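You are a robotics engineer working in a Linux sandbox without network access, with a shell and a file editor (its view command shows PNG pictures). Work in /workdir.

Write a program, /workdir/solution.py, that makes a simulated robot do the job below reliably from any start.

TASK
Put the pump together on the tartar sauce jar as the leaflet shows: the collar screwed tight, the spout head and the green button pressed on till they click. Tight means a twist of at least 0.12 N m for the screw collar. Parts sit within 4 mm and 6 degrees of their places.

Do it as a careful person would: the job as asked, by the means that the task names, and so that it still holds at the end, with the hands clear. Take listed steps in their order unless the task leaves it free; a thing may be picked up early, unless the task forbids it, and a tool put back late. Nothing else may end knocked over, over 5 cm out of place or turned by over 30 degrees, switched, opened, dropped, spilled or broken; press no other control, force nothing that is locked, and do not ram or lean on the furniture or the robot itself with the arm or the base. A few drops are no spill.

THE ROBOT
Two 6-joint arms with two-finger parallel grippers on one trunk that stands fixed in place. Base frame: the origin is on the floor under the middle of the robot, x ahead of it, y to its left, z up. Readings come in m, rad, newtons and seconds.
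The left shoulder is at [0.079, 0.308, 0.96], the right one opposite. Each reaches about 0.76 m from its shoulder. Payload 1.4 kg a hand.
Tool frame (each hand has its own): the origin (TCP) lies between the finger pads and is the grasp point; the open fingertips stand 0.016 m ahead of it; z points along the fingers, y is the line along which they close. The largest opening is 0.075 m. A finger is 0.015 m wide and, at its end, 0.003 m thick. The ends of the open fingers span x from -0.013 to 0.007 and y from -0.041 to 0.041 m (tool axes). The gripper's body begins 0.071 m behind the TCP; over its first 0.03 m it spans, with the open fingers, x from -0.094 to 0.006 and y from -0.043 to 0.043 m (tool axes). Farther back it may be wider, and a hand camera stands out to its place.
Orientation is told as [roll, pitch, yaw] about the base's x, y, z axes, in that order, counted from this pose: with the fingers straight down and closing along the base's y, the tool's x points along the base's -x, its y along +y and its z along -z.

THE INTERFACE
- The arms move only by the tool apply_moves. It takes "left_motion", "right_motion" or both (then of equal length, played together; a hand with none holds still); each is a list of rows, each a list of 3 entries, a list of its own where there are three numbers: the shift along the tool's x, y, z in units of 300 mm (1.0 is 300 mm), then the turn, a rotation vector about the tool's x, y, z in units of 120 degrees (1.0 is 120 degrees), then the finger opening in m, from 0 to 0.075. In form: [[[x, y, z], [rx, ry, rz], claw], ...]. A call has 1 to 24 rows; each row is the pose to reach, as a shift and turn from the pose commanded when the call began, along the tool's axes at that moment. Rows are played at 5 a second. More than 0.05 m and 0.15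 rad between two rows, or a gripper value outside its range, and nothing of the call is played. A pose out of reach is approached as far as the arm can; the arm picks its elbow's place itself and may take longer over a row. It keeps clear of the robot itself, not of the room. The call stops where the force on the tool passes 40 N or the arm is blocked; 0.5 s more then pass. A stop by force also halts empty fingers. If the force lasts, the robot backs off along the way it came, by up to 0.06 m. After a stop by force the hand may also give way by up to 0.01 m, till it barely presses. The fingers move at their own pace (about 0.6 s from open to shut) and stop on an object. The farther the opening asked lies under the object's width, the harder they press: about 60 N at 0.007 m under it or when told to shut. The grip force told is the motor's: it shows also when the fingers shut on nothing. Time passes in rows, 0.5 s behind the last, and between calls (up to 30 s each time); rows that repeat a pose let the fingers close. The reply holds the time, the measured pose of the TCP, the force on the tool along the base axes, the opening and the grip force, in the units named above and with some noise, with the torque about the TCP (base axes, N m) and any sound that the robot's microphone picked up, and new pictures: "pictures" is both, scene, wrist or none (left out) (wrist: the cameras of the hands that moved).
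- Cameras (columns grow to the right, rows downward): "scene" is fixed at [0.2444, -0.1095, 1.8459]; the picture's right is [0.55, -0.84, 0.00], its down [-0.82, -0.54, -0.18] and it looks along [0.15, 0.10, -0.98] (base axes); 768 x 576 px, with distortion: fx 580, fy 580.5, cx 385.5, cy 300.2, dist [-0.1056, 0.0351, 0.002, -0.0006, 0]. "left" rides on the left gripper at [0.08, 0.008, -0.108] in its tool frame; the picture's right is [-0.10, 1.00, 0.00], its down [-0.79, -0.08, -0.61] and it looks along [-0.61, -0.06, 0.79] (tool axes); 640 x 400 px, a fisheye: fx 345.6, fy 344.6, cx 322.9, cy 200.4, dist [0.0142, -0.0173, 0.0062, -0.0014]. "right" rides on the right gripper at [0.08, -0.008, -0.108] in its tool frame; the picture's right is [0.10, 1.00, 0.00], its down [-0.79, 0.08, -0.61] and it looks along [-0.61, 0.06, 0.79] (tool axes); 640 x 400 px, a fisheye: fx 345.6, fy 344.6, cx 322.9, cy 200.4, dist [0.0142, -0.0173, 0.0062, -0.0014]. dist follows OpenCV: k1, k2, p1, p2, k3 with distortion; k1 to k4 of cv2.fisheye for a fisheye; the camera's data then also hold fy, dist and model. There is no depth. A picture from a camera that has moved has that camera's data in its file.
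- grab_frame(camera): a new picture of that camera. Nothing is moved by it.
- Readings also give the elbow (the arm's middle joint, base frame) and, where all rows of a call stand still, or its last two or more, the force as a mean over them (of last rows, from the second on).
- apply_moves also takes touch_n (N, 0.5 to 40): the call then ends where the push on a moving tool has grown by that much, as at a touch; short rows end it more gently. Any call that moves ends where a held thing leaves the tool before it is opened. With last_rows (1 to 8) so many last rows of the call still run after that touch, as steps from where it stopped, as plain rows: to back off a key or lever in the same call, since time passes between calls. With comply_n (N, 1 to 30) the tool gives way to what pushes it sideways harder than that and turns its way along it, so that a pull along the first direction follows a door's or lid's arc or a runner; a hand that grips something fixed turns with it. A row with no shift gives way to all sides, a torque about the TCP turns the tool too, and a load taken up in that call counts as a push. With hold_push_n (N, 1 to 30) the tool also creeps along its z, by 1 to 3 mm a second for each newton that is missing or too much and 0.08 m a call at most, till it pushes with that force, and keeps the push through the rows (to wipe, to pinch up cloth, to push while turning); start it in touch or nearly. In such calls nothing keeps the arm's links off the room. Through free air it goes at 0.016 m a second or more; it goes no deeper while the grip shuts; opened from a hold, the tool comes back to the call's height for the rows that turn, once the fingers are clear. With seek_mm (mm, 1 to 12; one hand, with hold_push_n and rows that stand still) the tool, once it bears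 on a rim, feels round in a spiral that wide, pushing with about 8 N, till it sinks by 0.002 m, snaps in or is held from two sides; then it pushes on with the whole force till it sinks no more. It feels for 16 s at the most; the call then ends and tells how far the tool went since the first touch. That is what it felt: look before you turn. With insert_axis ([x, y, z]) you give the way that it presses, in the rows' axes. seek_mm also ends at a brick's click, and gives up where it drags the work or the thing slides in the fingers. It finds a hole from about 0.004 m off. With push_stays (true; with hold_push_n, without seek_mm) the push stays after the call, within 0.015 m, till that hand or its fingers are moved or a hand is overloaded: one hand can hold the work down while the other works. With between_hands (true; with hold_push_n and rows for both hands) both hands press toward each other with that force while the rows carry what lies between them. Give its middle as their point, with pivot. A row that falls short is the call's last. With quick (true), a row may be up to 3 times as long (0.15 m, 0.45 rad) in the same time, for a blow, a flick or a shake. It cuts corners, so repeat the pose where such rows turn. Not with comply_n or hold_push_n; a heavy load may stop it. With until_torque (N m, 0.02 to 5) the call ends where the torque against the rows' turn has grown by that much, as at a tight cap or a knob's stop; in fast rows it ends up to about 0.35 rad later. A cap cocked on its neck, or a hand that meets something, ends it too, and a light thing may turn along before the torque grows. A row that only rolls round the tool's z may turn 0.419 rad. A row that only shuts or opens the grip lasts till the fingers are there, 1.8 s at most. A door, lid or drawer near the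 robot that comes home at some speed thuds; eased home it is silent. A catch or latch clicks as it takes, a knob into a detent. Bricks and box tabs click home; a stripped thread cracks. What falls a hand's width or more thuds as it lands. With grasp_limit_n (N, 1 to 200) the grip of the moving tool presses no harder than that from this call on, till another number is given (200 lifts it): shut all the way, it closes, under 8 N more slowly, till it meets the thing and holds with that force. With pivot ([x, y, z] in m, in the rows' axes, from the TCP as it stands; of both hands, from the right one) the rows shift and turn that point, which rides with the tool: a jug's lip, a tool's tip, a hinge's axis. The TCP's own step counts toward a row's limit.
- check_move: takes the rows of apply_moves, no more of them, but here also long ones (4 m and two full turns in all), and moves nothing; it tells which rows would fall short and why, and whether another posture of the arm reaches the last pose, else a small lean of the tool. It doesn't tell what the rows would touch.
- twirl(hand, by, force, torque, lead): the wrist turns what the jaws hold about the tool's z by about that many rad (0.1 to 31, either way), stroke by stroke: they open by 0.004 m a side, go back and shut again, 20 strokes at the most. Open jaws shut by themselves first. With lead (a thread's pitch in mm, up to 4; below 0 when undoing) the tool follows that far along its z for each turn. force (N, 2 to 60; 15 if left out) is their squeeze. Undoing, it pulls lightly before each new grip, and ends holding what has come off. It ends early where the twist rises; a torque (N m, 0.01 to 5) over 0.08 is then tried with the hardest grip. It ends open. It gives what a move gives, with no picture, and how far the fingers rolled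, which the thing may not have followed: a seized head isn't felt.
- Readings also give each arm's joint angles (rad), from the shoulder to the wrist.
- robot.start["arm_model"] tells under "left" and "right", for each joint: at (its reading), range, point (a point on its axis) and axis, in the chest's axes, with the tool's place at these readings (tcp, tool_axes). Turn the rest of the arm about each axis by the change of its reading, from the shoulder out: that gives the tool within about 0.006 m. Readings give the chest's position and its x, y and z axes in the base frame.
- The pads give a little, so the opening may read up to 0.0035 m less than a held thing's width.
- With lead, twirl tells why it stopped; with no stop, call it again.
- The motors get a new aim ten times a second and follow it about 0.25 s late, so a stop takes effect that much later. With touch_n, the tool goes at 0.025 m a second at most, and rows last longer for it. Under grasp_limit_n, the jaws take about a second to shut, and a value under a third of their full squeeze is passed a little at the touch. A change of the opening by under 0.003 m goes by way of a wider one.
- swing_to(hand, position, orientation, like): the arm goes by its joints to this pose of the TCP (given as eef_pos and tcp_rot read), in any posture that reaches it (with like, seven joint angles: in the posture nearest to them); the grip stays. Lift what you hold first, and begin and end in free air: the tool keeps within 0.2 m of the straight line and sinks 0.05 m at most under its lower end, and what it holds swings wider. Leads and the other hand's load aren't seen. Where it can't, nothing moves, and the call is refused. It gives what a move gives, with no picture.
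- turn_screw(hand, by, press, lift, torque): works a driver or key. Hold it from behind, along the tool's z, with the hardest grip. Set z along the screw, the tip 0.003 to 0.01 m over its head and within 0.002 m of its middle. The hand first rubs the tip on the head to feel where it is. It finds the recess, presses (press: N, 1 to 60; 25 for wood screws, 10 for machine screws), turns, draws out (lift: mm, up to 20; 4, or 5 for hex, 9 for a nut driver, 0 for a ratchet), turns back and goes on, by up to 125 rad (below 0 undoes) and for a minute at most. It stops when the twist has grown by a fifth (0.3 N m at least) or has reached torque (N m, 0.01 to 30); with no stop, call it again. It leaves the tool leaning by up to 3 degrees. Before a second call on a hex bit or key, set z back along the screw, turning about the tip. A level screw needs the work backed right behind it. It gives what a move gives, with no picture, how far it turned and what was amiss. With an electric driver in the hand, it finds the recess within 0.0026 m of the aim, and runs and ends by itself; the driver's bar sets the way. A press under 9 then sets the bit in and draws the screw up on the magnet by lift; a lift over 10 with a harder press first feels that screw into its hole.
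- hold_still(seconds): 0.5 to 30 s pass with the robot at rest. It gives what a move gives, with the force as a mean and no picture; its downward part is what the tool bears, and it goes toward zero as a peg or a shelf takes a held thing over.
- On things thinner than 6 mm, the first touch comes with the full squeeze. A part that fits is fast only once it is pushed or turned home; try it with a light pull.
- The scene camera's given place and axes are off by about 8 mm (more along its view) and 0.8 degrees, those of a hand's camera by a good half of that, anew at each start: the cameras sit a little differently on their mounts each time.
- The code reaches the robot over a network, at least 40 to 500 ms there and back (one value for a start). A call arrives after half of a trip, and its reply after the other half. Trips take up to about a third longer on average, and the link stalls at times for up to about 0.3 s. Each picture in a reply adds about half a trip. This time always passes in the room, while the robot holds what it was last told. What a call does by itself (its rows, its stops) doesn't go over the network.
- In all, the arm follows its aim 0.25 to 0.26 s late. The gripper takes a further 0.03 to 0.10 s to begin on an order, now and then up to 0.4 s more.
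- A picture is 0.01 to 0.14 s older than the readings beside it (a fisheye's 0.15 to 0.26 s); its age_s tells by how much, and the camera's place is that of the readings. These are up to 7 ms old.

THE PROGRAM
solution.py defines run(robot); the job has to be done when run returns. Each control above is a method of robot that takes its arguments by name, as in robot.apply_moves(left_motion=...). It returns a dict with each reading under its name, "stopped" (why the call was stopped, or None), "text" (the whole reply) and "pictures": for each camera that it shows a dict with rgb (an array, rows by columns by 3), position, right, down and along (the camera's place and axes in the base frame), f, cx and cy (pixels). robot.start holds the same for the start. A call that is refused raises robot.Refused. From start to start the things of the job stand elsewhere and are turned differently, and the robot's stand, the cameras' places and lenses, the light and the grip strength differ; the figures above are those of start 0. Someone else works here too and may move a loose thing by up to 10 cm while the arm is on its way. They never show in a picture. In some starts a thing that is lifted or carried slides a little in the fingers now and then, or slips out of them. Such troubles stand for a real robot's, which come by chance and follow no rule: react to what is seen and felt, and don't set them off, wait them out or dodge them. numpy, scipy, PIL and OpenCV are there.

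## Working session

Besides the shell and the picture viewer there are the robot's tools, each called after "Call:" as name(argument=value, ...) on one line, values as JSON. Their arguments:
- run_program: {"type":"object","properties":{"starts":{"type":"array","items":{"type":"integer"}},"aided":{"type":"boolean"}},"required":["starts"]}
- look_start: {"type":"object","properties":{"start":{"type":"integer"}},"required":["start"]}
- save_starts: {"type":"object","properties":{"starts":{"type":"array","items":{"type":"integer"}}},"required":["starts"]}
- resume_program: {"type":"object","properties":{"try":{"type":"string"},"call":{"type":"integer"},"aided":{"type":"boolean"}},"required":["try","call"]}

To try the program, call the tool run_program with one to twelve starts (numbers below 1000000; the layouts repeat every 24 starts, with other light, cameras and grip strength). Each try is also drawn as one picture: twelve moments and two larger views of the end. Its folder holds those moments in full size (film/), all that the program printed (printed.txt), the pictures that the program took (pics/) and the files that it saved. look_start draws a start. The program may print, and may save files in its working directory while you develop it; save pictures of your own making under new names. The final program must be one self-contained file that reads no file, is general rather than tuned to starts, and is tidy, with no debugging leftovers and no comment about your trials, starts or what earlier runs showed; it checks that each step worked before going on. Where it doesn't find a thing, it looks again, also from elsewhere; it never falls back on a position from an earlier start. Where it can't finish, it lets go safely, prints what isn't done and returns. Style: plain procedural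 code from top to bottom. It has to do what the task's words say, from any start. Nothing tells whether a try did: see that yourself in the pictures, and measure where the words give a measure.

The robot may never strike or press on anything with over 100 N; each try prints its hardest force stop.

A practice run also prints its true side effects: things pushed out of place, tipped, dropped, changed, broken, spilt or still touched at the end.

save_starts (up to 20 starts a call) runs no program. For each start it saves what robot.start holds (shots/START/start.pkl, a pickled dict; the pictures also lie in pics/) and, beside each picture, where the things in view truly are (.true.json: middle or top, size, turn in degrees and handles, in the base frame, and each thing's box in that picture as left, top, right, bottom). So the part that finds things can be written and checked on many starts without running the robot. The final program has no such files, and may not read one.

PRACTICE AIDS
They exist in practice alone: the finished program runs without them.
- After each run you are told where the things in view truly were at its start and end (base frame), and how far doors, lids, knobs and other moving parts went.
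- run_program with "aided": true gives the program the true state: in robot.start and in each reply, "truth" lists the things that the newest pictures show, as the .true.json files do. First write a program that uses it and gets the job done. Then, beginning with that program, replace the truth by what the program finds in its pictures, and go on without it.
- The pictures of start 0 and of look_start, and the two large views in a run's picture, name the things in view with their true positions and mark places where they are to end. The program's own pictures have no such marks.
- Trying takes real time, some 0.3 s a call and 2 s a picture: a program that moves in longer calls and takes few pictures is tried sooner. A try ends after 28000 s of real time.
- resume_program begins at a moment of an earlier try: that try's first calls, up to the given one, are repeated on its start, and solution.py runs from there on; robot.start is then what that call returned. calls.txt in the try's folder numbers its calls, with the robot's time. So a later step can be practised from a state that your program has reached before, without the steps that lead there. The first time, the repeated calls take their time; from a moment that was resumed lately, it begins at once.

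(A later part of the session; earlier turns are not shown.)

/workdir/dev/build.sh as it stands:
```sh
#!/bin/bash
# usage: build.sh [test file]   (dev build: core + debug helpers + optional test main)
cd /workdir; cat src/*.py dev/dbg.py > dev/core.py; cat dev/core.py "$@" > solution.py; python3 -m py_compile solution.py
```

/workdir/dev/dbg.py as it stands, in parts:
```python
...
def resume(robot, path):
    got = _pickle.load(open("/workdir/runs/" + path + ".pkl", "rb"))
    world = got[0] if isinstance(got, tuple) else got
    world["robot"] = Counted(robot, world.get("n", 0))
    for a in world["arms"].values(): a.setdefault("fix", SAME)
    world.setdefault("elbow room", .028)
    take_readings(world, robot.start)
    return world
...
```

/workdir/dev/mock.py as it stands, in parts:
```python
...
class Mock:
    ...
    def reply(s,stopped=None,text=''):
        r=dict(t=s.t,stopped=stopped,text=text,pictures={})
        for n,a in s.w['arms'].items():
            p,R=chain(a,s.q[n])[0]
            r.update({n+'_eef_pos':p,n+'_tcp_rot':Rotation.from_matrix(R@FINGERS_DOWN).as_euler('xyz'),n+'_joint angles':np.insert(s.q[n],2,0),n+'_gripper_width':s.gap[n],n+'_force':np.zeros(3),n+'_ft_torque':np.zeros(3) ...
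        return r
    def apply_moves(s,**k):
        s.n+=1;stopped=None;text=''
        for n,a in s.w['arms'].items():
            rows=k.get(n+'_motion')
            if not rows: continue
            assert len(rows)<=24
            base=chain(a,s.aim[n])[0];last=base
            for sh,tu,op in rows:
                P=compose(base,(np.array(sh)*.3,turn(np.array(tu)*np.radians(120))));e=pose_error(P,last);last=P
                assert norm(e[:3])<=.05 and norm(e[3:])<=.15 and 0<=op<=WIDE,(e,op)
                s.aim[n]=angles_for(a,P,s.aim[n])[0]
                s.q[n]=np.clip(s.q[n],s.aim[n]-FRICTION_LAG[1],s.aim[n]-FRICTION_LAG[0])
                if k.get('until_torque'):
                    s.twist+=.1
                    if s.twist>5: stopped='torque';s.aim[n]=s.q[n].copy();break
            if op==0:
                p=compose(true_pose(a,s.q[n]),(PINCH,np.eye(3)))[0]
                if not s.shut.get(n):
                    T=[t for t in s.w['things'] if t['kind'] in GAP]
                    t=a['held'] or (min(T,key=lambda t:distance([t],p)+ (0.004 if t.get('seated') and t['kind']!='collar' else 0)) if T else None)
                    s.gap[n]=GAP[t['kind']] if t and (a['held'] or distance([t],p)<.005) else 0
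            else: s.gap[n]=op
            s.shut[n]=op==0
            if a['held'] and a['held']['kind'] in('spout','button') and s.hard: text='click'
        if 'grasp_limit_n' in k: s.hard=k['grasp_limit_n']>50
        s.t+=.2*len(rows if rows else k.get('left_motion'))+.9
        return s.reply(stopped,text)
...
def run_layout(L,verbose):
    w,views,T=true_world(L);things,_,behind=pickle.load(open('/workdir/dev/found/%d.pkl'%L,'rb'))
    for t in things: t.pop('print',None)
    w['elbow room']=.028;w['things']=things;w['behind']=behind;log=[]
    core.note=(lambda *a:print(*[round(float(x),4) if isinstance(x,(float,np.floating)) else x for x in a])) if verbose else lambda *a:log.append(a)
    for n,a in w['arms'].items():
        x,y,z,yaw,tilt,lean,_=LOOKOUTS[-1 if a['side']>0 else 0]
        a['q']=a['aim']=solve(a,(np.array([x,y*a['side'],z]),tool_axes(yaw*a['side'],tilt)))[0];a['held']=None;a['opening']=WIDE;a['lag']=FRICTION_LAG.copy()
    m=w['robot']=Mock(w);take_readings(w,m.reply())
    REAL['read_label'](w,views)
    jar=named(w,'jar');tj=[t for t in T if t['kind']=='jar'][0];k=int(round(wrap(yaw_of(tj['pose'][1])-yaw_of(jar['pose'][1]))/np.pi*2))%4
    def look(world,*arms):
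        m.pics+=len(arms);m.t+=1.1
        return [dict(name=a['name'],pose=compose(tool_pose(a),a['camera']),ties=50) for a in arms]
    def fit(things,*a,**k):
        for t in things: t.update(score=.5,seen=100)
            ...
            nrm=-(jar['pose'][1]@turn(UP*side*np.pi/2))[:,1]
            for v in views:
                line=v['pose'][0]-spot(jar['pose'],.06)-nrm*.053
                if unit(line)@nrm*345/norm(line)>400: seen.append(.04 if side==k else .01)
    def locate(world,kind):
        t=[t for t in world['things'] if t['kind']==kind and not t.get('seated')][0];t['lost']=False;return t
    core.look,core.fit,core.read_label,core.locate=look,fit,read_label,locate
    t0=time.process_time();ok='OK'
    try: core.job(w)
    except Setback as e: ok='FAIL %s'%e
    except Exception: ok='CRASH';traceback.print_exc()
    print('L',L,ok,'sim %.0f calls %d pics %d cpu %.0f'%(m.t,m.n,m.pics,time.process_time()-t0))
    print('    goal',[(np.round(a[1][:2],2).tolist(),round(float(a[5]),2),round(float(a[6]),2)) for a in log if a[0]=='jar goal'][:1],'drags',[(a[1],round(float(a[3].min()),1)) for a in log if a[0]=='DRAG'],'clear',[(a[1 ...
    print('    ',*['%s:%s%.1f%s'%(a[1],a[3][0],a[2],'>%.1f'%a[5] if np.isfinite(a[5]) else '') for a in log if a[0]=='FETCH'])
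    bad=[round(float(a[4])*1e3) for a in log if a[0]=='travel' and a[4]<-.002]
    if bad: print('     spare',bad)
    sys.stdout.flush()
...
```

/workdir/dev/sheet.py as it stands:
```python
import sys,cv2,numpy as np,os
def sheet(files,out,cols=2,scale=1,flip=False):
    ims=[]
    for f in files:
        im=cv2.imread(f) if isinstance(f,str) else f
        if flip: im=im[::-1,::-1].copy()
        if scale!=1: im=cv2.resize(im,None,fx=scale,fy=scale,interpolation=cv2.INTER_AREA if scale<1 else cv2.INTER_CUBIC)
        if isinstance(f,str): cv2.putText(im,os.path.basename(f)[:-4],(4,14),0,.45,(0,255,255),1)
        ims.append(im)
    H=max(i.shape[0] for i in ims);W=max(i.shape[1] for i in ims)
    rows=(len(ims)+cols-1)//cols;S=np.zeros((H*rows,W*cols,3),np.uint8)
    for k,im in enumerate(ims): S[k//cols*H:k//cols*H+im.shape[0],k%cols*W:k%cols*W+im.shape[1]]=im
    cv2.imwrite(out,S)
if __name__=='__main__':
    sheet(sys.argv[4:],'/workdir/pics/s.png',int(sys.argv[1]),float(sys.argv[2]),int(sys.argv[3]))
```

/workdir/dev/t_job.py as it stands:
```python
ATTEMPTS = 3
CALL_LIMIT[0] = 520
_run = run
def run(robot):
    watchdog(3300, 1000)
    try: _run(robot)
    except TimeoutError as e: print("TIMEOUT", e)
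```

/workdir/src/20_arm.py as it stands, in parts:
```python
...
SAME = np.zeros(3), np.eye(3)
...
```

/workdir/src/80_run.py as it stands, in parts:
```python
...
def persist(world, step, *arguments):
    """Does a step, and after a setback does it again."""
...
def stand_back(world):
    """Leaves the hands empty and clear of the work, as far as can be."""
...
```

```bash
cd /workdir && cat src/45_find.py; cat dev/data.py | head -60
```

```text
# ---------------------------------------------------------------- finding things

CELL = .004
LEVELS = np.array([.004, .009, .017, .026, .045, .065, .09, .118])
GRID = np.stack(np.meshgrid(np.arange(.244, .8, CELL), np.arange(-.6, .6, CELL), TABLE, indexing="ij"), -1)[:, :, 0]
# How things look beside the table's wood: lightness, blueness, greenness and fine detail, and how much each varies.
COLOURS = {"wood": ((0, .01, 0, -4.9), (.2, .07, .025, .5)), "board": ((-.19, .58, -.08, -5.1), (.15, .04, .025, .45)),
           "jar": ((-.3, .4, -.04, -4.4), (.45, .1, .04, .8)), "lid": ((-.12, .48, -.07, -5), (.2, .05, .025, .55)),
           "barrel": ((-.03, .34, -.05, -5.1), (.2, .09, .025, .45)), "ball": ((-.16, .34, -.06, -2.95), (.18, .13, .03, .45)),
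           "spring": ((-.18, .33, -.06, -2.7), (.2, .18, .03, .4)), "plunger": ((-.45, .32, -.06, -4.6), (.13, .1, .03, .55)),
           "collar": ((-1.08, .49, -.08, -3.9), (.28, .08, .04, 1)), "ring": ((-.6, 1.38, -.12, -2.6), (.35, .22, .06, .8)),
           "spout": ((.18, .44, -.06, -4.1), (.25, .07, .025, .65)), "button": ((-.46, .63, .45, -4.1), (.22, .15, .13, .9)),
           "leaflet": ((.1, .44, -.06, -4), (.4, .08, .03, 1.2))}
# The parts of each shape whose upper rims are looked for as well.
RIMS = {"jar": (1,), "lid": (0, 1), "barrel": (1, 2), "collar": (0,)}
UNROUND = ("jar", "lid", "spout", "pump board", "spout board")
LEAST_SCORE = .14


def colour_picture(view):
    """The view in the terms of COLOURS."""
    if "colours" not in view:
        logs = np.log(cv2.GaussianBlur(view["rgb"].astype(np.float32), (0, 0), .8) + 8)
        table = GRID[::4, ::4].reshape(-1, 3)
        pixels = project(view, table)
        seen = sample(logs, pixels)
        wood = (sample(view["free"], pixels) > 0) & (seen[:, 0] - seen[:, 2] > .2) & ((table - view["pose"][0]) @ view["pose"][1][:, 2] > 0)
        logs -= np.median(seen[wood], 0) if wood.sum() > 10 else (5.1, 4.9, 4.6)
        light = logs.mean(-1)
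        detail = np.log(cv2.GaussianBlur(np.abs(light - cv2.medianBlur(light, 5)), (0, 0), 1.5) + .004)
        view["colours"] = np.dstack([light, logs[..., 2] - logs[..., 0], logs[..., 1] - (logs[..., 0] + logs[..., 2]) / 2, detail]).astype(np.float32)
    return view["colours"]


def likeness(colours, name):
    mean, spread = np.float32(COLOURS[name])
    off = (colours - mean) / spread
    return (1 + np.einsum("ij,ij->i", off, off) / 8) ** -6 / spread.prod()


def floor_height(things, points):
    """The height of the table under points, or of the board that lies there, or of the lid on the jar."""
    flat, boards = points * [1, 1, 0] + UP * TABLE, [thing for thing in things if "board" in thing["kind"]]
    lids = [thing for thing in things if thing["kind"] == "lid" and thing.get("seated")]
    return TABLE + .008 * (distance(boards, flat + UP * .002, within=.01) < 0) + .1275 * (distance(lids, flat + UP * .126, within=.01) < 0)


def carve(views, floor, names, levels=LEVELS):
    """For each of the named colours, how much each cell over the floor shows it in all the views."""
    cells = (floor + levels[:, None, None, None] * UP).reshape(-1, 3).astype(np.float32)
    sums, counts = np.full((len(names), len(cells)), np.log(.1), np.float32), np.ones(len(cells), np.float32)
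    for view in views:
        pose = tuple(part.astype(np.float32) for part in view["pose"])
        near = np.flatnonzero(((cells - pose[0]) @ pose[1][:, 2] > .08) & ((view["name"] == "scene") | (norm(cells - pose[0]) < .6)))
        pixels = project(view, cells[near], pose)
        shown = sample(view["free"], pixels) > 0
        near, colours = near[shown], sample(colour_picture(view), pixels[shown])
        wood, board = likeness(colours, "wood") * 3 + 10, likeness(colours, "board")
        for row, name in zip(sums, names):
            own = likeness(colours, name)
            row[near] += np.log(own / (own + wood + board * (name != "board")) + .04)
        counts[near] += 1
    return dict(zip(names, np.exp(sums / counts).reshape((len(names), len(levels)) + floor.shape[:2])))


def level_edges(views, cells):
    """The edges that all views agree on at the height of the cells, as directions of twice their angle."""
    sums, counts = np.zeros(cells.shape[:2] + (2,), np.float32), np.full(cells.shape[:2] + (1,), 1.5, np.float32)
    for view in views:
        pixels = project(view, cells).astype(np.float32)
        shown = (sample(view["free"], pixels) > 0) & (unit(view["pose"][0] - cells)[..., 2] > .25) & ((cells - view["pose"][0]) @ view["pose"][1][:, 2] > .08)
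        shown = cv2.erode(np.uint8(shown), np.ones((3, 3), np.uint8))[..., None]
        fine = cv2.remap(colour_picture(view), cv2.resize(pixels, None, fx=3, fy=3), None, cv2.INTER_LINEAR)[..., :2]
        x, y = (cv2.Sobel(fine, -1, k, 1 - k, scale=1 / 4) for k in (0, 1))
        turned = np.dstack([(x * x - y * y).sum(-1), 2 * (x * y).sum(-1)]) / ((x * x + y * y).sum(-1, keepdims=True) + .005)
        sums += cv2.resize(turned, cells.shape[1::-1], interpolation=cv2.INTER_AREA) * shown
        counts += shown
    return sums / counts


def rim_score(part, pose, field):
    """How well the upper rim of a thing's part lies on the edges, with the thing over each cell."""
    on_top = part["points"][:, 2] > part["high"] - .0001
    cells, twice = part["points"][on_top] @ pose[1].T / CELL, 2 * np.arctan2(*(part["along"][on_top] @ pose[1].T).T[1::-1])
    ticks = np.arange(-20, 21)
    marks = np.maximum(1 - np.abs(ticks - cells[:, :2, None]), 0)
    kernels = np.einsum("pi,pj,pk->kij", marks[:, 0], marks[:, 1], -heading(twice)[:, :2] / len(twice))
    return sum(cv2.filter2D(field[..., k], -1, kernels[k], borderType=cv2.BORDER_CONSTANT) for k in (0, 1))


def find_leaflet(white):
    """The leaflet that stands behind the work, if its foot shows in a carved level, and the cells that it hides."""
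    labels = cv2.connectedComponents(cv2.morphologyEx(np.uint8(cv2.blur(white, (3, 3)) > .25), cv2.MORPH_OPEN, np.ones((3, 9), np.uint8)))[1]
    mask = (labels == np.bincount(labels[-2], labels[-2] > 0).argmax()) & (labels > 0)
    columns, behind = np.flatnonzero(mask.any(0)), cv2.dilate(np.uint8(mask), np.ones((7, 9), np.uint8)) > 0
    if not 40 < len(columns) < 160:
        return [], behind
    x, y, _ = GRID[mask.argmax(0)[columns], columns].T
    slopes = np.linspace(-.25, .25, 21)
    fronts = np.median(x - slopes[:, None] * (y - y.mean()), 1)
    best = (np.abs(x - slopes[:, None] * (y - y.mean()) - fronts[:, None]) < CELL).sum(1).argmax()
    return [dict(kind="leaflet", pose=(np.array([fronts[best], y.mean(), TABLE]), turn(-slopes[best] * UP)))], behind


def attitudes(kind):
    """The ways in which a thing may rest, as poses over a point of the floor."""
    yaws = {"jar": (10, 90), "lid": (10, 90), "spout": (12, 360), "pump board": (6, 180), "spout board": (6, 180)}.get(kind, (1, 1))
    poses = [(np.zeros(3), turn(UP * np.radians(yaw))) for yaw in range(0, yaws[1], yaws[0])]
    leans = {"barrel": (.6, 1.52), "spring": (np.pi / 2,), "plunger": (1.63,), "ring": (np.pi / 2,)}.get(kind, ())
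    for lean in leans:
        for yaw in range(0, 180 if lean == np.pi / 2 else 360, 15):
            axes = turn(UP * np.radians(yaw)) @ turn([0, lean, 0])
            poses.append((UP * SHAPES[kind][0]["radius"] * np.sin(lean) - axes[:, 2] * [1, 1, 0] * SHAPES[kind][0]["high"] / 2, axes))
    return poses


def guesses(kind, views, volume, floor, things):
    """The likeliest places of a thing in a carved volume, each with its "colour" score."""
    half = int(max(norm(part["middle"]) + part["size"] for part in SHAPES[kind]) / CELL) + 4
    around = np.stack(np.meshgrid(LEVELS[:len(volume)], *[np.arange(-half, half + 1) * CELL] * 2, indexing="ij"), -1)[..., [1, 2, 0]]
    cells = floor + LEVELS[:len(volume), None, None, None] * UP
    found, volume = [], volume * (distance(things, cells, within=.01) > .003)
    rims = [(SHAPES[kind][k], level_edges(views, floor + UP * SHAPES[kind][k]["high"])) for k in RIMS.get(kind, ())]
    for position, axes in attitudes(kind):
        far = distance([dict(kind=kind, pose=(position, axes))], around, within=.02)
        inside = far < 0
        beside = (far > .004) & (far < .009) & inside.any((1, 2), keepdims=True) & ~inside.any(0)
        kernel = np.float32(inside / inside.sum() - .7 * beside / beside.sum())
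        score = sum(cv2.filter2D(level, -1, weights, borderType=cv2.BORDER_CONSTANT) for level, weights in zip(volume, kernel) if weights.any())
        if axes[2, 2] < .99:
            score = score * (.6 if kind == "ring" else .9)
        elif rims:
            score = score + sum(rim_score(part, (position, axes), field) for part, field in rims) * 2 / len(rims)
        peaks = np.argwhere((score == cv2.dilate(score, np.ones((7, 7)))) & (score > .03))
        for i, k in peaks[np.argsort(-score[tuple(peaks.T)])[:12]]:
            found.append(dict(kind=kind, pose=(floor[i, k] + position, axes), colour=score[i, k]))
    if kind == "plunger":
        found += [dict(kind=kind, pose=compose(thing["pose"], (np.array([.08, .065, .008]), np.eye(3))), colour=.4) for thing in things if thing["kind"] == "spout board"]
    kept = []
    for guess in sorted(found, key=lambda guess: -guess["colour"]):
        middle, up = middle_of(guess), guess["pose"][1][:, 2]
        twins = [norm(middle_of(other) - middle) < .025 and abs(other["pose"][1][:, 2] @ up) > .9 for other in kept]
        if len(kept) < 4 and not any(twins) and distance(things, middle + UP * .012) > -.001:
            kept.append(guess)
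    return kept


def best_views(views, thing, things, count=7):
    """The views that show most of a thing, taken in turn from the different cameras."""
    ranked = {}
    for view in views:
        points = edges(thing, view["pose"][0])[0][::3]
        share = in_sight(view, points, placed(thing_solids(things) + view["solids"]))[1].mean()
        if share > .15:
            ranked.setdefault(view["name"], []).append((-share * view["f"] / norm(middle_of(thing) - view["pose"][0]), view))
    ranked = [(worth / (1 + k), view) for own in ranked.values() for k, (worth, view) in enumerate(sorted(own, key=lambda pair: pair[0]))]
    return [view for _, view in sorted(ranked, key=lambda pair: pair[0])[:count]]


def tipped(guess, downhill, lean):
    """The guess leaning that way from a board's edge, with its lowest point on the table."""
    tip = turn(np.cross(UP, downhill) * lean)
    pose = middle_of(guess) + tip @ (guess["pose"][0] - middle_of(guess)), tip @ guess["pose"][1]
    return dict(guess, pose=raised(pose, TABLE - edges(dict(guess, pose=pose), UP * 9)[0][:, 2].min()))


def refine(guess, views, things):
    """The guess fitted to the views: as it is, or else tilted, as on the edge of a board."""
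    kind, views, guess = guess["kind"], best_views(views, guess, things), dict(guess, score=0.0)
    size, twist, upright = SHAPES[kind][0]["size"], .06 * (kind in UNROUND), lean_of(guess["pose"][1]) < .1
    if not views:
        return guess
    if kind == "ball":
        fit([guess], [freedom(.001, .001, .0003, 0, 0, 0)], views, things)
        return dict(guess, score=guess["colour"] * .7)
    spokes, tries = heading(np.arange(24) * np.pi / 12), []
    low = floor_height(things, middle_of(guess) + spokes * size) < TABLE + .004
    if upright and 0 < low.mean() < 1 and kind not in ("jar", "pump board", "spout board"):
        tries = [tipped(guess, unit(spokes[low].mean(0)), np.arcsin(min(.008 / size / share, .7))) for share in (.9, 1.25, 1.7)]
    if upright:
        fit([guess], [freedom(.003, .003, .0004, .003, .03 * (kind == "spout") + .003, twist, axes=guess["pose"][1])], views, things, .007)
    else:
        tries = [dict(guess)]
    for tilted in tries:
        lean, about = min(.0015 / size, .08) + .05 * (not upright), middle_of(tilted) - tilted["pose"][0]
        fit([tilted], [freedom(.003, .003, .0015, lean, lean, twist if upright else .1, about=about)], views, things, .008)
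    return max([guess] + tries, key=lambda found: found["score"] + .02 * (found is guess))


def tidy_axes(thing):
    """Turns a round thing's own axes about its axis till their y is level, and takes the end of a lying spring
    that is nearer to the robot for its top."""
    (position, axes), kind = thing["pose"], thing["kind"]
    if kind in ("spring", "ring") and axes[2, 2] < .5 and axes[:2, 2] @ (position[:2] - [.06, np.copysign(.3, position[1])]) > 0:
        position, axes = 2 * middle_of(thing) - position, axes * [1, -1, -1]
    if kind not in UNROUND:
        thing["pose"] = position, turn(UP * np.arctan2(axes[1, 2], axes[0, 2])) @ turn([0, lean_of(axes) * (lean_of(axes) > .03), 0])


def find(world, kinds, views, height=None):
    """Adds a thing of each of the kinds to the known things, on the floor or at a height. Returns the kinds that didn't show."""
    things, missing = world["things"], []
    floor = GRID + UP * height if height else GRID * [1, 1, 0] + UP * floor_height(things, GRID)[..., None]
    volumes = carve(views, floor, list({kind.split()[-1] for kind in kinds}), LEVELS[1:2] if "board" in kinds[0] else LEVELS)
    for kind in kinds:
        volume = volumes[kind.split()[-1]] * ~world["behind"]
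        tries = guesses(kind, views, volume, floor, things)
        if "board" in kind:
            tries += [dict(guess, pose=(guess["pose"][0], guess["pose"][1] * [-1, -1, 1])) for guess in tries]
        tries = [refine(guess, views, things) for guess in tries if guess["colour"] > .7 * tries[0]["colour"]]
        best = max(tries, key=lambda guess: guess["score"] + guess["colour"] / 2, default=None)
        note("find", kind, [(round(t["colour"], 2), round(t["score"], 2), round(np.degrees(lean_of(t["pose"][1])))) for t in tries], best and best["pose"][0] * 1e3)  #DBG
        if best and best["score"] > LEAST_SCORE:
            tidy_axes(best)
            things.append(best)
        else:
            missing.append(kind)
    return missing


def survey(world, views):
    """Finds the leaflet, the boards, the jar and the parts in the views of the look round."""
    leaflets, world["behind"] = find_leaflet(carve(views, GRID, ["leaflet"], LEVELS[:1])["leaflet"][0])
    choices = [list(leaflets), list(leaflets)]
    for world["things"], boards in zip(choices, (["pump board", "spout board"], ["spout board", "pump board"])):
        find(world, boards, views)
    world["things"] = max(choices, key=lambda things: sum(thing.get("score", 0) for thing in things))
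    find(world, ["jar", "lid", "ring", "ring", "button", "spout", "spring", "barrel", "plunger", "collar", "ball"], views)


def read_label(world, views):
    """Adds what the views tell of how much print there is on each of the jar's four sides."""
    jar = named(world, "jar")
    across, height = np.meshgrid(np.arange(-.036, .037, .001), np.arange(.04, .086, .001))
    for side, seen in enumerate(jar.setdefault("print", [[], [], [], []])):
        axes = jar["pose"][1] @ turn(UP * side * np.pi / 2)
        points = jar["pose"][0] + np.stack([across, 0 * across - .053, height], -1) @ axes.T
        for view in views:
            line = view["pose"][0] - points.mean((0, 1))
            sharpness = unit(line) @ -axes[:, 1] * view["f"] / norm(line)
            shown = in_sight(view, points[::3, ::3].reshape(-1, 3), placed(thing_solids(lying(world)) + view["solids"]))[1]
            if sharpness > 300 and shown.mean() > .5:
                grey = np.log(sample(view["rgb"], project(view, points)).mean(-1) + 15)
                marks = np.abs(cv2.GaussianBlur(grey, (0, 0), 1) - cv2.GaussianBlur(grey, (0, 0), 3))
                seen.append(np.median(marks[::3, ::3].ravel()[shown]))

import glob,pickle,os
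from core import *
from lay import layout
from sheet import sheet
KIND={'steel sauce jar':'jar','square jar lid':'lid','pump barrel':'barrel','valve ball':'ball','pump spring':'spring','pump plunger':'plunger','portion ring':'ring','screw collar':'collar','spout head':'spout','push button':'button','grey pump board':'pump board','grey spout board':'spout board'}
RUNS={int(d.split('start')[1])%24:d for d in glob.glob('/workdir/runs/006_*')+glob.glob('/workdir/runs/01[23]_*')}
def true_things(T):
    out=[]
    for t in T:
        k=KIND.get(t['name'])
        if not k: continue
        R=turn([0,0,np.radians(t['yaw'])+(np.pi/2 if 'board' in k else 0)]);c=np.array(t['centre'],float);c[2]=t['foot_top_z'][0]
        if k=='spout': c=c+R@[.038,0,0]
        out.append(dict(kind=k,pose=(c,R),tilt=t['tilt'] if k!='ball' else 0,name=t['name'],centre=np.array(t['centre'])))
    return out
def load(s):
    w,views,truth,start=pickle.load(open(RUNS[s]+'/survey.pkl','rb'))
    for a in w['arms'].values(): a.setdefault('fix',SAME)
    for v in views: mask_robot(w,v)
    T={(t['name'],tuple(t['centre'][:2]) if t['name']=='portion ring' else 0):t for t in layout(s)+start['truth']}
    return w,views,true_things(T.values())
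def overlay(v,things,centre,half,size=300,others=()):
    p=project(v,np.array(centre));k=size/(2*half)
    M=np.array([[-k,0,size/2+k*p[0]],[0,-k,size/2+k*p[1]]])
    im=cv2.warpAffine(v['rgb'][...,::-1].copy(),M,(size,size),flags=cv2.INTER_CUBIC)
    for t in things:
        P,_=edges(t,v['pose'][0]);px,ok=in_sight(v,P,placed(thing_solids(list(things)+list(others))+v['solids']))
        for q in px[ok]@M[:,:2].T+M[:,2]: cv2.circle(im,tuple(np.round(q*16).astype(int)),16,(0,0,255),-1,cv2.LINE_AA,4)
    return im

def true_world(s):
    w,views,_=load(s);W=pickle.load(open(RUNS[s]+'/world.pkl','rb'));T=[]
    for t in W['things']:
        if not any(o['kind']==t['kind'] and norm(o['pose'][0]-t['pose'][0])<.01 for o in T): T.append(t)
    w['things']=[];return w,views,T
```

```bash
cd /workdir && python3 - <<'E'
import re
s=open('dev/mock.py').read()
s=s.replace("""            if a['held'] and a['held']['kind'] in('spout','button') and s.hard: text='click'""","""            if a['held'] and a['held']['kind'] in('spout','button') and s.hard: text='heard: click'""")
s=s.replace("n+'_ft_torque':np.zeros(3)","n+'_ft_torque':np.array([0,0,.5*(s.twist>5)])")
s=s.replace("w['elbow room']=.028;","w['elbow room']=.028;w['clicks']=0;")
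s=s.replace("a['held']=None;","a['held']=None;a['astray']=False;")
s=s.replace("    try: core.job(w)\n","""    try:
        core.persist(w,core.bring_jar)
        for kind in core.PARTS:
            core.persist(w,core.mount,kind)
            if kind=='collar': core.persist(w,core.tighten)
        core.stand_back(w)
""")
s=s.replace("    except Setback as e","    except core.Setback as e")
open('dev/mock.py','w').write(s)
s=open('dev/dbg.py').read()
s=s.replace("""a.setdefault("fix", SAME)""","""a.setdefault("fix", SAME); a.setdefault("astray", False)""").replace("""    world.setdefault("elbow room", .028)""","""    world.setdefault("elbow room", .028); world.setdefault("clicks", 0)""")
open('dev/dbg.py','w').write(s)
E
dev/build.sh dev/t_job.py && cd dev && (timeout 280 python3 mock.py 0 1 2 > /tmp/m1.txt 2>&1 & timeout 280 python3 mock.py 14 9 18 > /tmp/m2.txt 2>&1; wait; cat /tmp/m1.txt /tmp/m2.txt | cut -c1-250)
```

```text
Traceback (most recent call last):
  File "/workdir/dev/mock.py", line 78, in run_layout
    core.persist(w,core.mount,kind)
    ~~~~~~~~~~~~^^^^^^^^^^^^^^^^^^^
  File "/workdir/dev/core.py", line 2107, in persist
    return step(world, *arguments)
  File "/workdir/dev/core.py", line 1994, in mount
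    arm = fetch(world, locate(world, kind))
                       ~~~~~~^^^^^^^^^^^^^
  File "/workdir/dev/mock.py", line 72, in locate
    t=[t for t in world['things'] if t['kind']==kind and not t.get('seated')][0];t['lost']=False;return t
      ~~~~~~~~~~~~~~~~~~~~~~~~~~~~~~~~~~~~~~~~~~~~~~~~~~~~~~~~~~~~~~~~~~~~~~~^^^
IndexError: list index out of range
Setback: 'shots'.
L 0 CRASH sim 142 calls 55 pics 17 cpu 11
    goal [([0.36, -0.09], 0.37, 0.5)] drags [] clear [('barrel', 3.7)]
     lid:l1.3 barrel:r0.4
Traceback (most recent call last):
  File "/workdir/dev/mock.py", line 78, in run_layout
    core.persist(w,core.mount,kind)
    ~~~~~~~~~~~~^^^^^^^^^^^^^^^^^^^
  File "/workdir/dev/core.py", line 2107, in persist
    return step(world, *arguments)
  File "/workdir/dev/core.py", line 1994, in mount
    arm = fetch(world, locate(world, kind))
                       ~~~~~~^^^^^^^^^^^^^
  File "/workdir/dev/mock.py", line 72, in locate
    t=[t for t in world['things'] if t['kind']==kind and not t.get('seated')][0];t['lost']=False;return t
      ~~~~~~~~~~~~~~~~~~~~~~~~~~~~~~~~~~~~~~~~~~~~~~~~~~~~~~~~~~~~~~~~~~~~~~~^^^
IndexError: list index out of range
Setback: 'shots'.
L 1 CRASH sim 144 calls 59 pics 17 cpu 8
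    goal [([0.42, -0.03], 0.45, 0.49)] drags [('right', 0.7)] clear []
     lid:l1.1 barrel:r0.7
Traceback (most recent call last):
  File "/workdir/dev/mock.py", line 78, in run_layout
    core.persist(w,core.mount,kind)
    ~~~~~~~~~~~~^^^^^^^^^^^^^^^^^^^
  File "/workdir/dev/core.py", line 2107, in persist
    return step(world, *arguments)
  File "/workdir/dev/core.py", line 1994, in mount
    arm = fetch(world, locate(world, kind))
                       ~~~~~~^^^^^^^^^^^^^
  File "/workdir/dev/mock.py", line 72, in locate
    t=[t for t in world['things'] if t['kind']==kind and not t.get('seated')][0];t['lost']=False;return t
      ~~~~~~~~~~~~~~~~~~~~~~~~~~~~~~~~~~~~~~~~~~~~~~~~~~~~~~~~~~~~~~~~~~~~~~~^^^
IndexError: list index out of range
Setback: 'shots'.
L 2 CRASH sim 124 calls 50 pics 17 cpu 8
    goal [([0.45, 0.08], 0.45, 0.54)] drags [('left', 0.2)] clear []
     lid:l1.0 barrel:l0.6
Traceback (most recent call last):
  File "/workdir/dev/mock.py", line 78, in run_layout
    core.persist(w,core.mount,kind)
    ~~~~~~~~~~~~^^^^^^^^^^^^^^^^^^^
  File "/workdir/dev/core.py", line 2107, in persist
    return step(world, *arguments)
  File "/workdir/dev/core.py", line 1994, in mount
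    arm = fetch(world, locate(world, kind))
                       ~~~~~~^^^^^^^^^^^^^
  File "/workdir/dev/mock.py", line 72, in locate
    t=[t for t in world['things'] if t['kind']==kind and not t.get('seated')][0];t['lost']=False;return t
      ~~~~~~~~~~~~~~~~~~~~~~~~~~~~~~~~~~~~~~~~~~~~~~~~~~~~~~~~~~~~~~~~~~~~~~~^^^
IndexError: list index out of range
Setback: 'shots'.
L 14 CRASH sim 110 calls 43 pics 15 cpu 7
    goal [([0.46, -0.11], 0.44, 0.57)] drags [] clear []
     lid:l1.7 barrel:r1.1
Traceback (most recent call last):
  File "/workdir/dev/mock.py", line 78, in run_layout
    core.persist(w,core.mount,kind)
    ~~~~~~~~~~~~^^^^^^^^^^^^^^^^^^^
  File "/workdir/dev/core.py", line 2107, in persist
    return step(world, *arguments)
  File "/workdir/dev/core.py", line 1994, in mount
    arm = fetch(world, locate(world, kind))
                       ~~~~~~^^^^^^^^^^^^^
  File "/workdir/dev/mock.py", line 72, in locate
    t=[t for t in world['things'] if t['kind']==kind and not t.get('seated')][0];t['lost']=False;return t
      ~~~~~~~~~~~~~~~~~~~~~~~~~~~~~~~~~~~~~~~~~~~~~~~~~~~~~~~~~~~~~~~~~~~~~~~^^^
IndexError: list index out of range
Setback: 'shots'.
L 9 CRASH sim 163 calls 69 pics 19 cpu 9
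    goal [([0.41, -0.03], 0.44, 0.48)] drags [('left', 3.0)] clear [('collar', 0.8)]
     lid:l1.5 barrel:l0.8
Traceback (most recent call last):
  File "/workdir/dev/mock.py", line 78, in run_layout
    core.persist(w,core.mount,kind)
    ~~~~~~~~~~~~^^^^^^^^^^^^^^^^^^^
  File "/workdir/dev/core.py", line 2107, in persist
    return step(world, *arguments)
  File "/workdir/dev/core.py", line 1994, in mount
    arm = fetch(world, locate(world, kind))
                       ~~~~~~^^^^^^^^^^^^^
  File "/workdir/dev/mock.py", line 72, in locate
    t=[t for t in world['things'] if t['kind']==kind and not t.get('seated')][0];t['lost']=False;return t
      ~~~~~~~~~~~~~~~~~~~~~~~~~~~~~~~~~~~~~~~~~~~~~~~~~~~~~~~~~~~~~~~~~~~~~~~^^^
IndexError: list index out of range
Setback: 'shots'.
L 18 CRASH sim 117 calls 50 pics 17 cpu 8
    goal [([0.4, 0.0], 0.45, 0.46)] drags [('left', 0.1)] clear []
     lid:l0.9 barrel:l0.5
```

```bash
cd /workdir && sed -i "s/w\['clicks'\]=0;/w['clicks']=0;w['shots']=[];/" dev/mock.py && cd dev && (timeout 400 python3 mock.py 0 1 2 > /tmp/m1.txt 2>&1 & timeout 400 python3 mock.py 14 9 18 > /tmp/m2.txt 2>&1; wait; cat /tmp/m1.txt /tmp/m2.txt | cut -c1-250 | tail -40)
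```

```text
L 0 OK sim 596 calls 222 pics 78 cpu 39
    goal [([0.36, -0.09], 0.37, 0.5)] drags [] clear [('barrel', 3.7)]
     lid:l1.3 barrel:r0.4 ball:r0.7 spring:l2.0 plunger:r1.1 collar:r1.4 ring:r1.7 ring:r1.2 spout:r1.4 button:r1.3
L 1 OK sim 632 calls 238 pics 80 cpu 28
    goal [([0.42, -0.03], 0.45, 0.49)] drags [('right', 0.7)] clear []
     lid:l1.1 barrel:r0.7 ball:r0.7 spring:r1.1 plunger:r1.2 collar:r1.1 ring:r2.5 ring:r1.3 spout:linf>1.8 spout:r1.5 button:r1.3
L 2 OK sim 614 calls 225 pics 78 cpu 31
    goal [([0.45, 0.08], 0.45, 0.54)] drags [('left', 0.2)] clear []
     lid:l1.0 barrel:l0.6 ball:l0.8 spring:l1.1 plunger:r2.0 collar:l1.3 ring:l1.8 ring:r2.0 spout:l4.7 button:r2.3
L 14 OK sim 575 calls 215 pics 76 cpu 33
    goal [([0.46, -0.11], 0.44, 0.57)] drags [] clear []
     lid:l1.7 barrel:r1.1 ball:r2.2 spring:r1.4 plunger:r1.2 collar:r1.1 ring:r1.2 ring:r1.2 spout:r2.5 button:r1.2
L 9 OK sim 607 calls 235 pics 80 cpu 28
    goal [([0.41, -0.03], 0.44, 0.48)] drags [('left', 3.0)] clear [('collar', 0.8)]
     lid:l1.5 barrel:l0.8 ball:l0.9 spring:l1.2 plunger:r1.6 collar:r1.1 ring:r1.4 ring:l2.3 spout:r1.4 button:r1.0
L 18 OK sim 621 calls 240 pics 80 cpu 35
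    goal [([0.4, 0.0], 0.45, 0.46)] drags [('left', 0.1)] clear []
     lid:l0.9 barrel:l0.5 ball:l0.7 spring:l3.2 plunger:r1.3 collar:r1.2 ring:r2.1 ring:l2.3 spout:linf>2.8 spout:r2.5 button:r1.0
```

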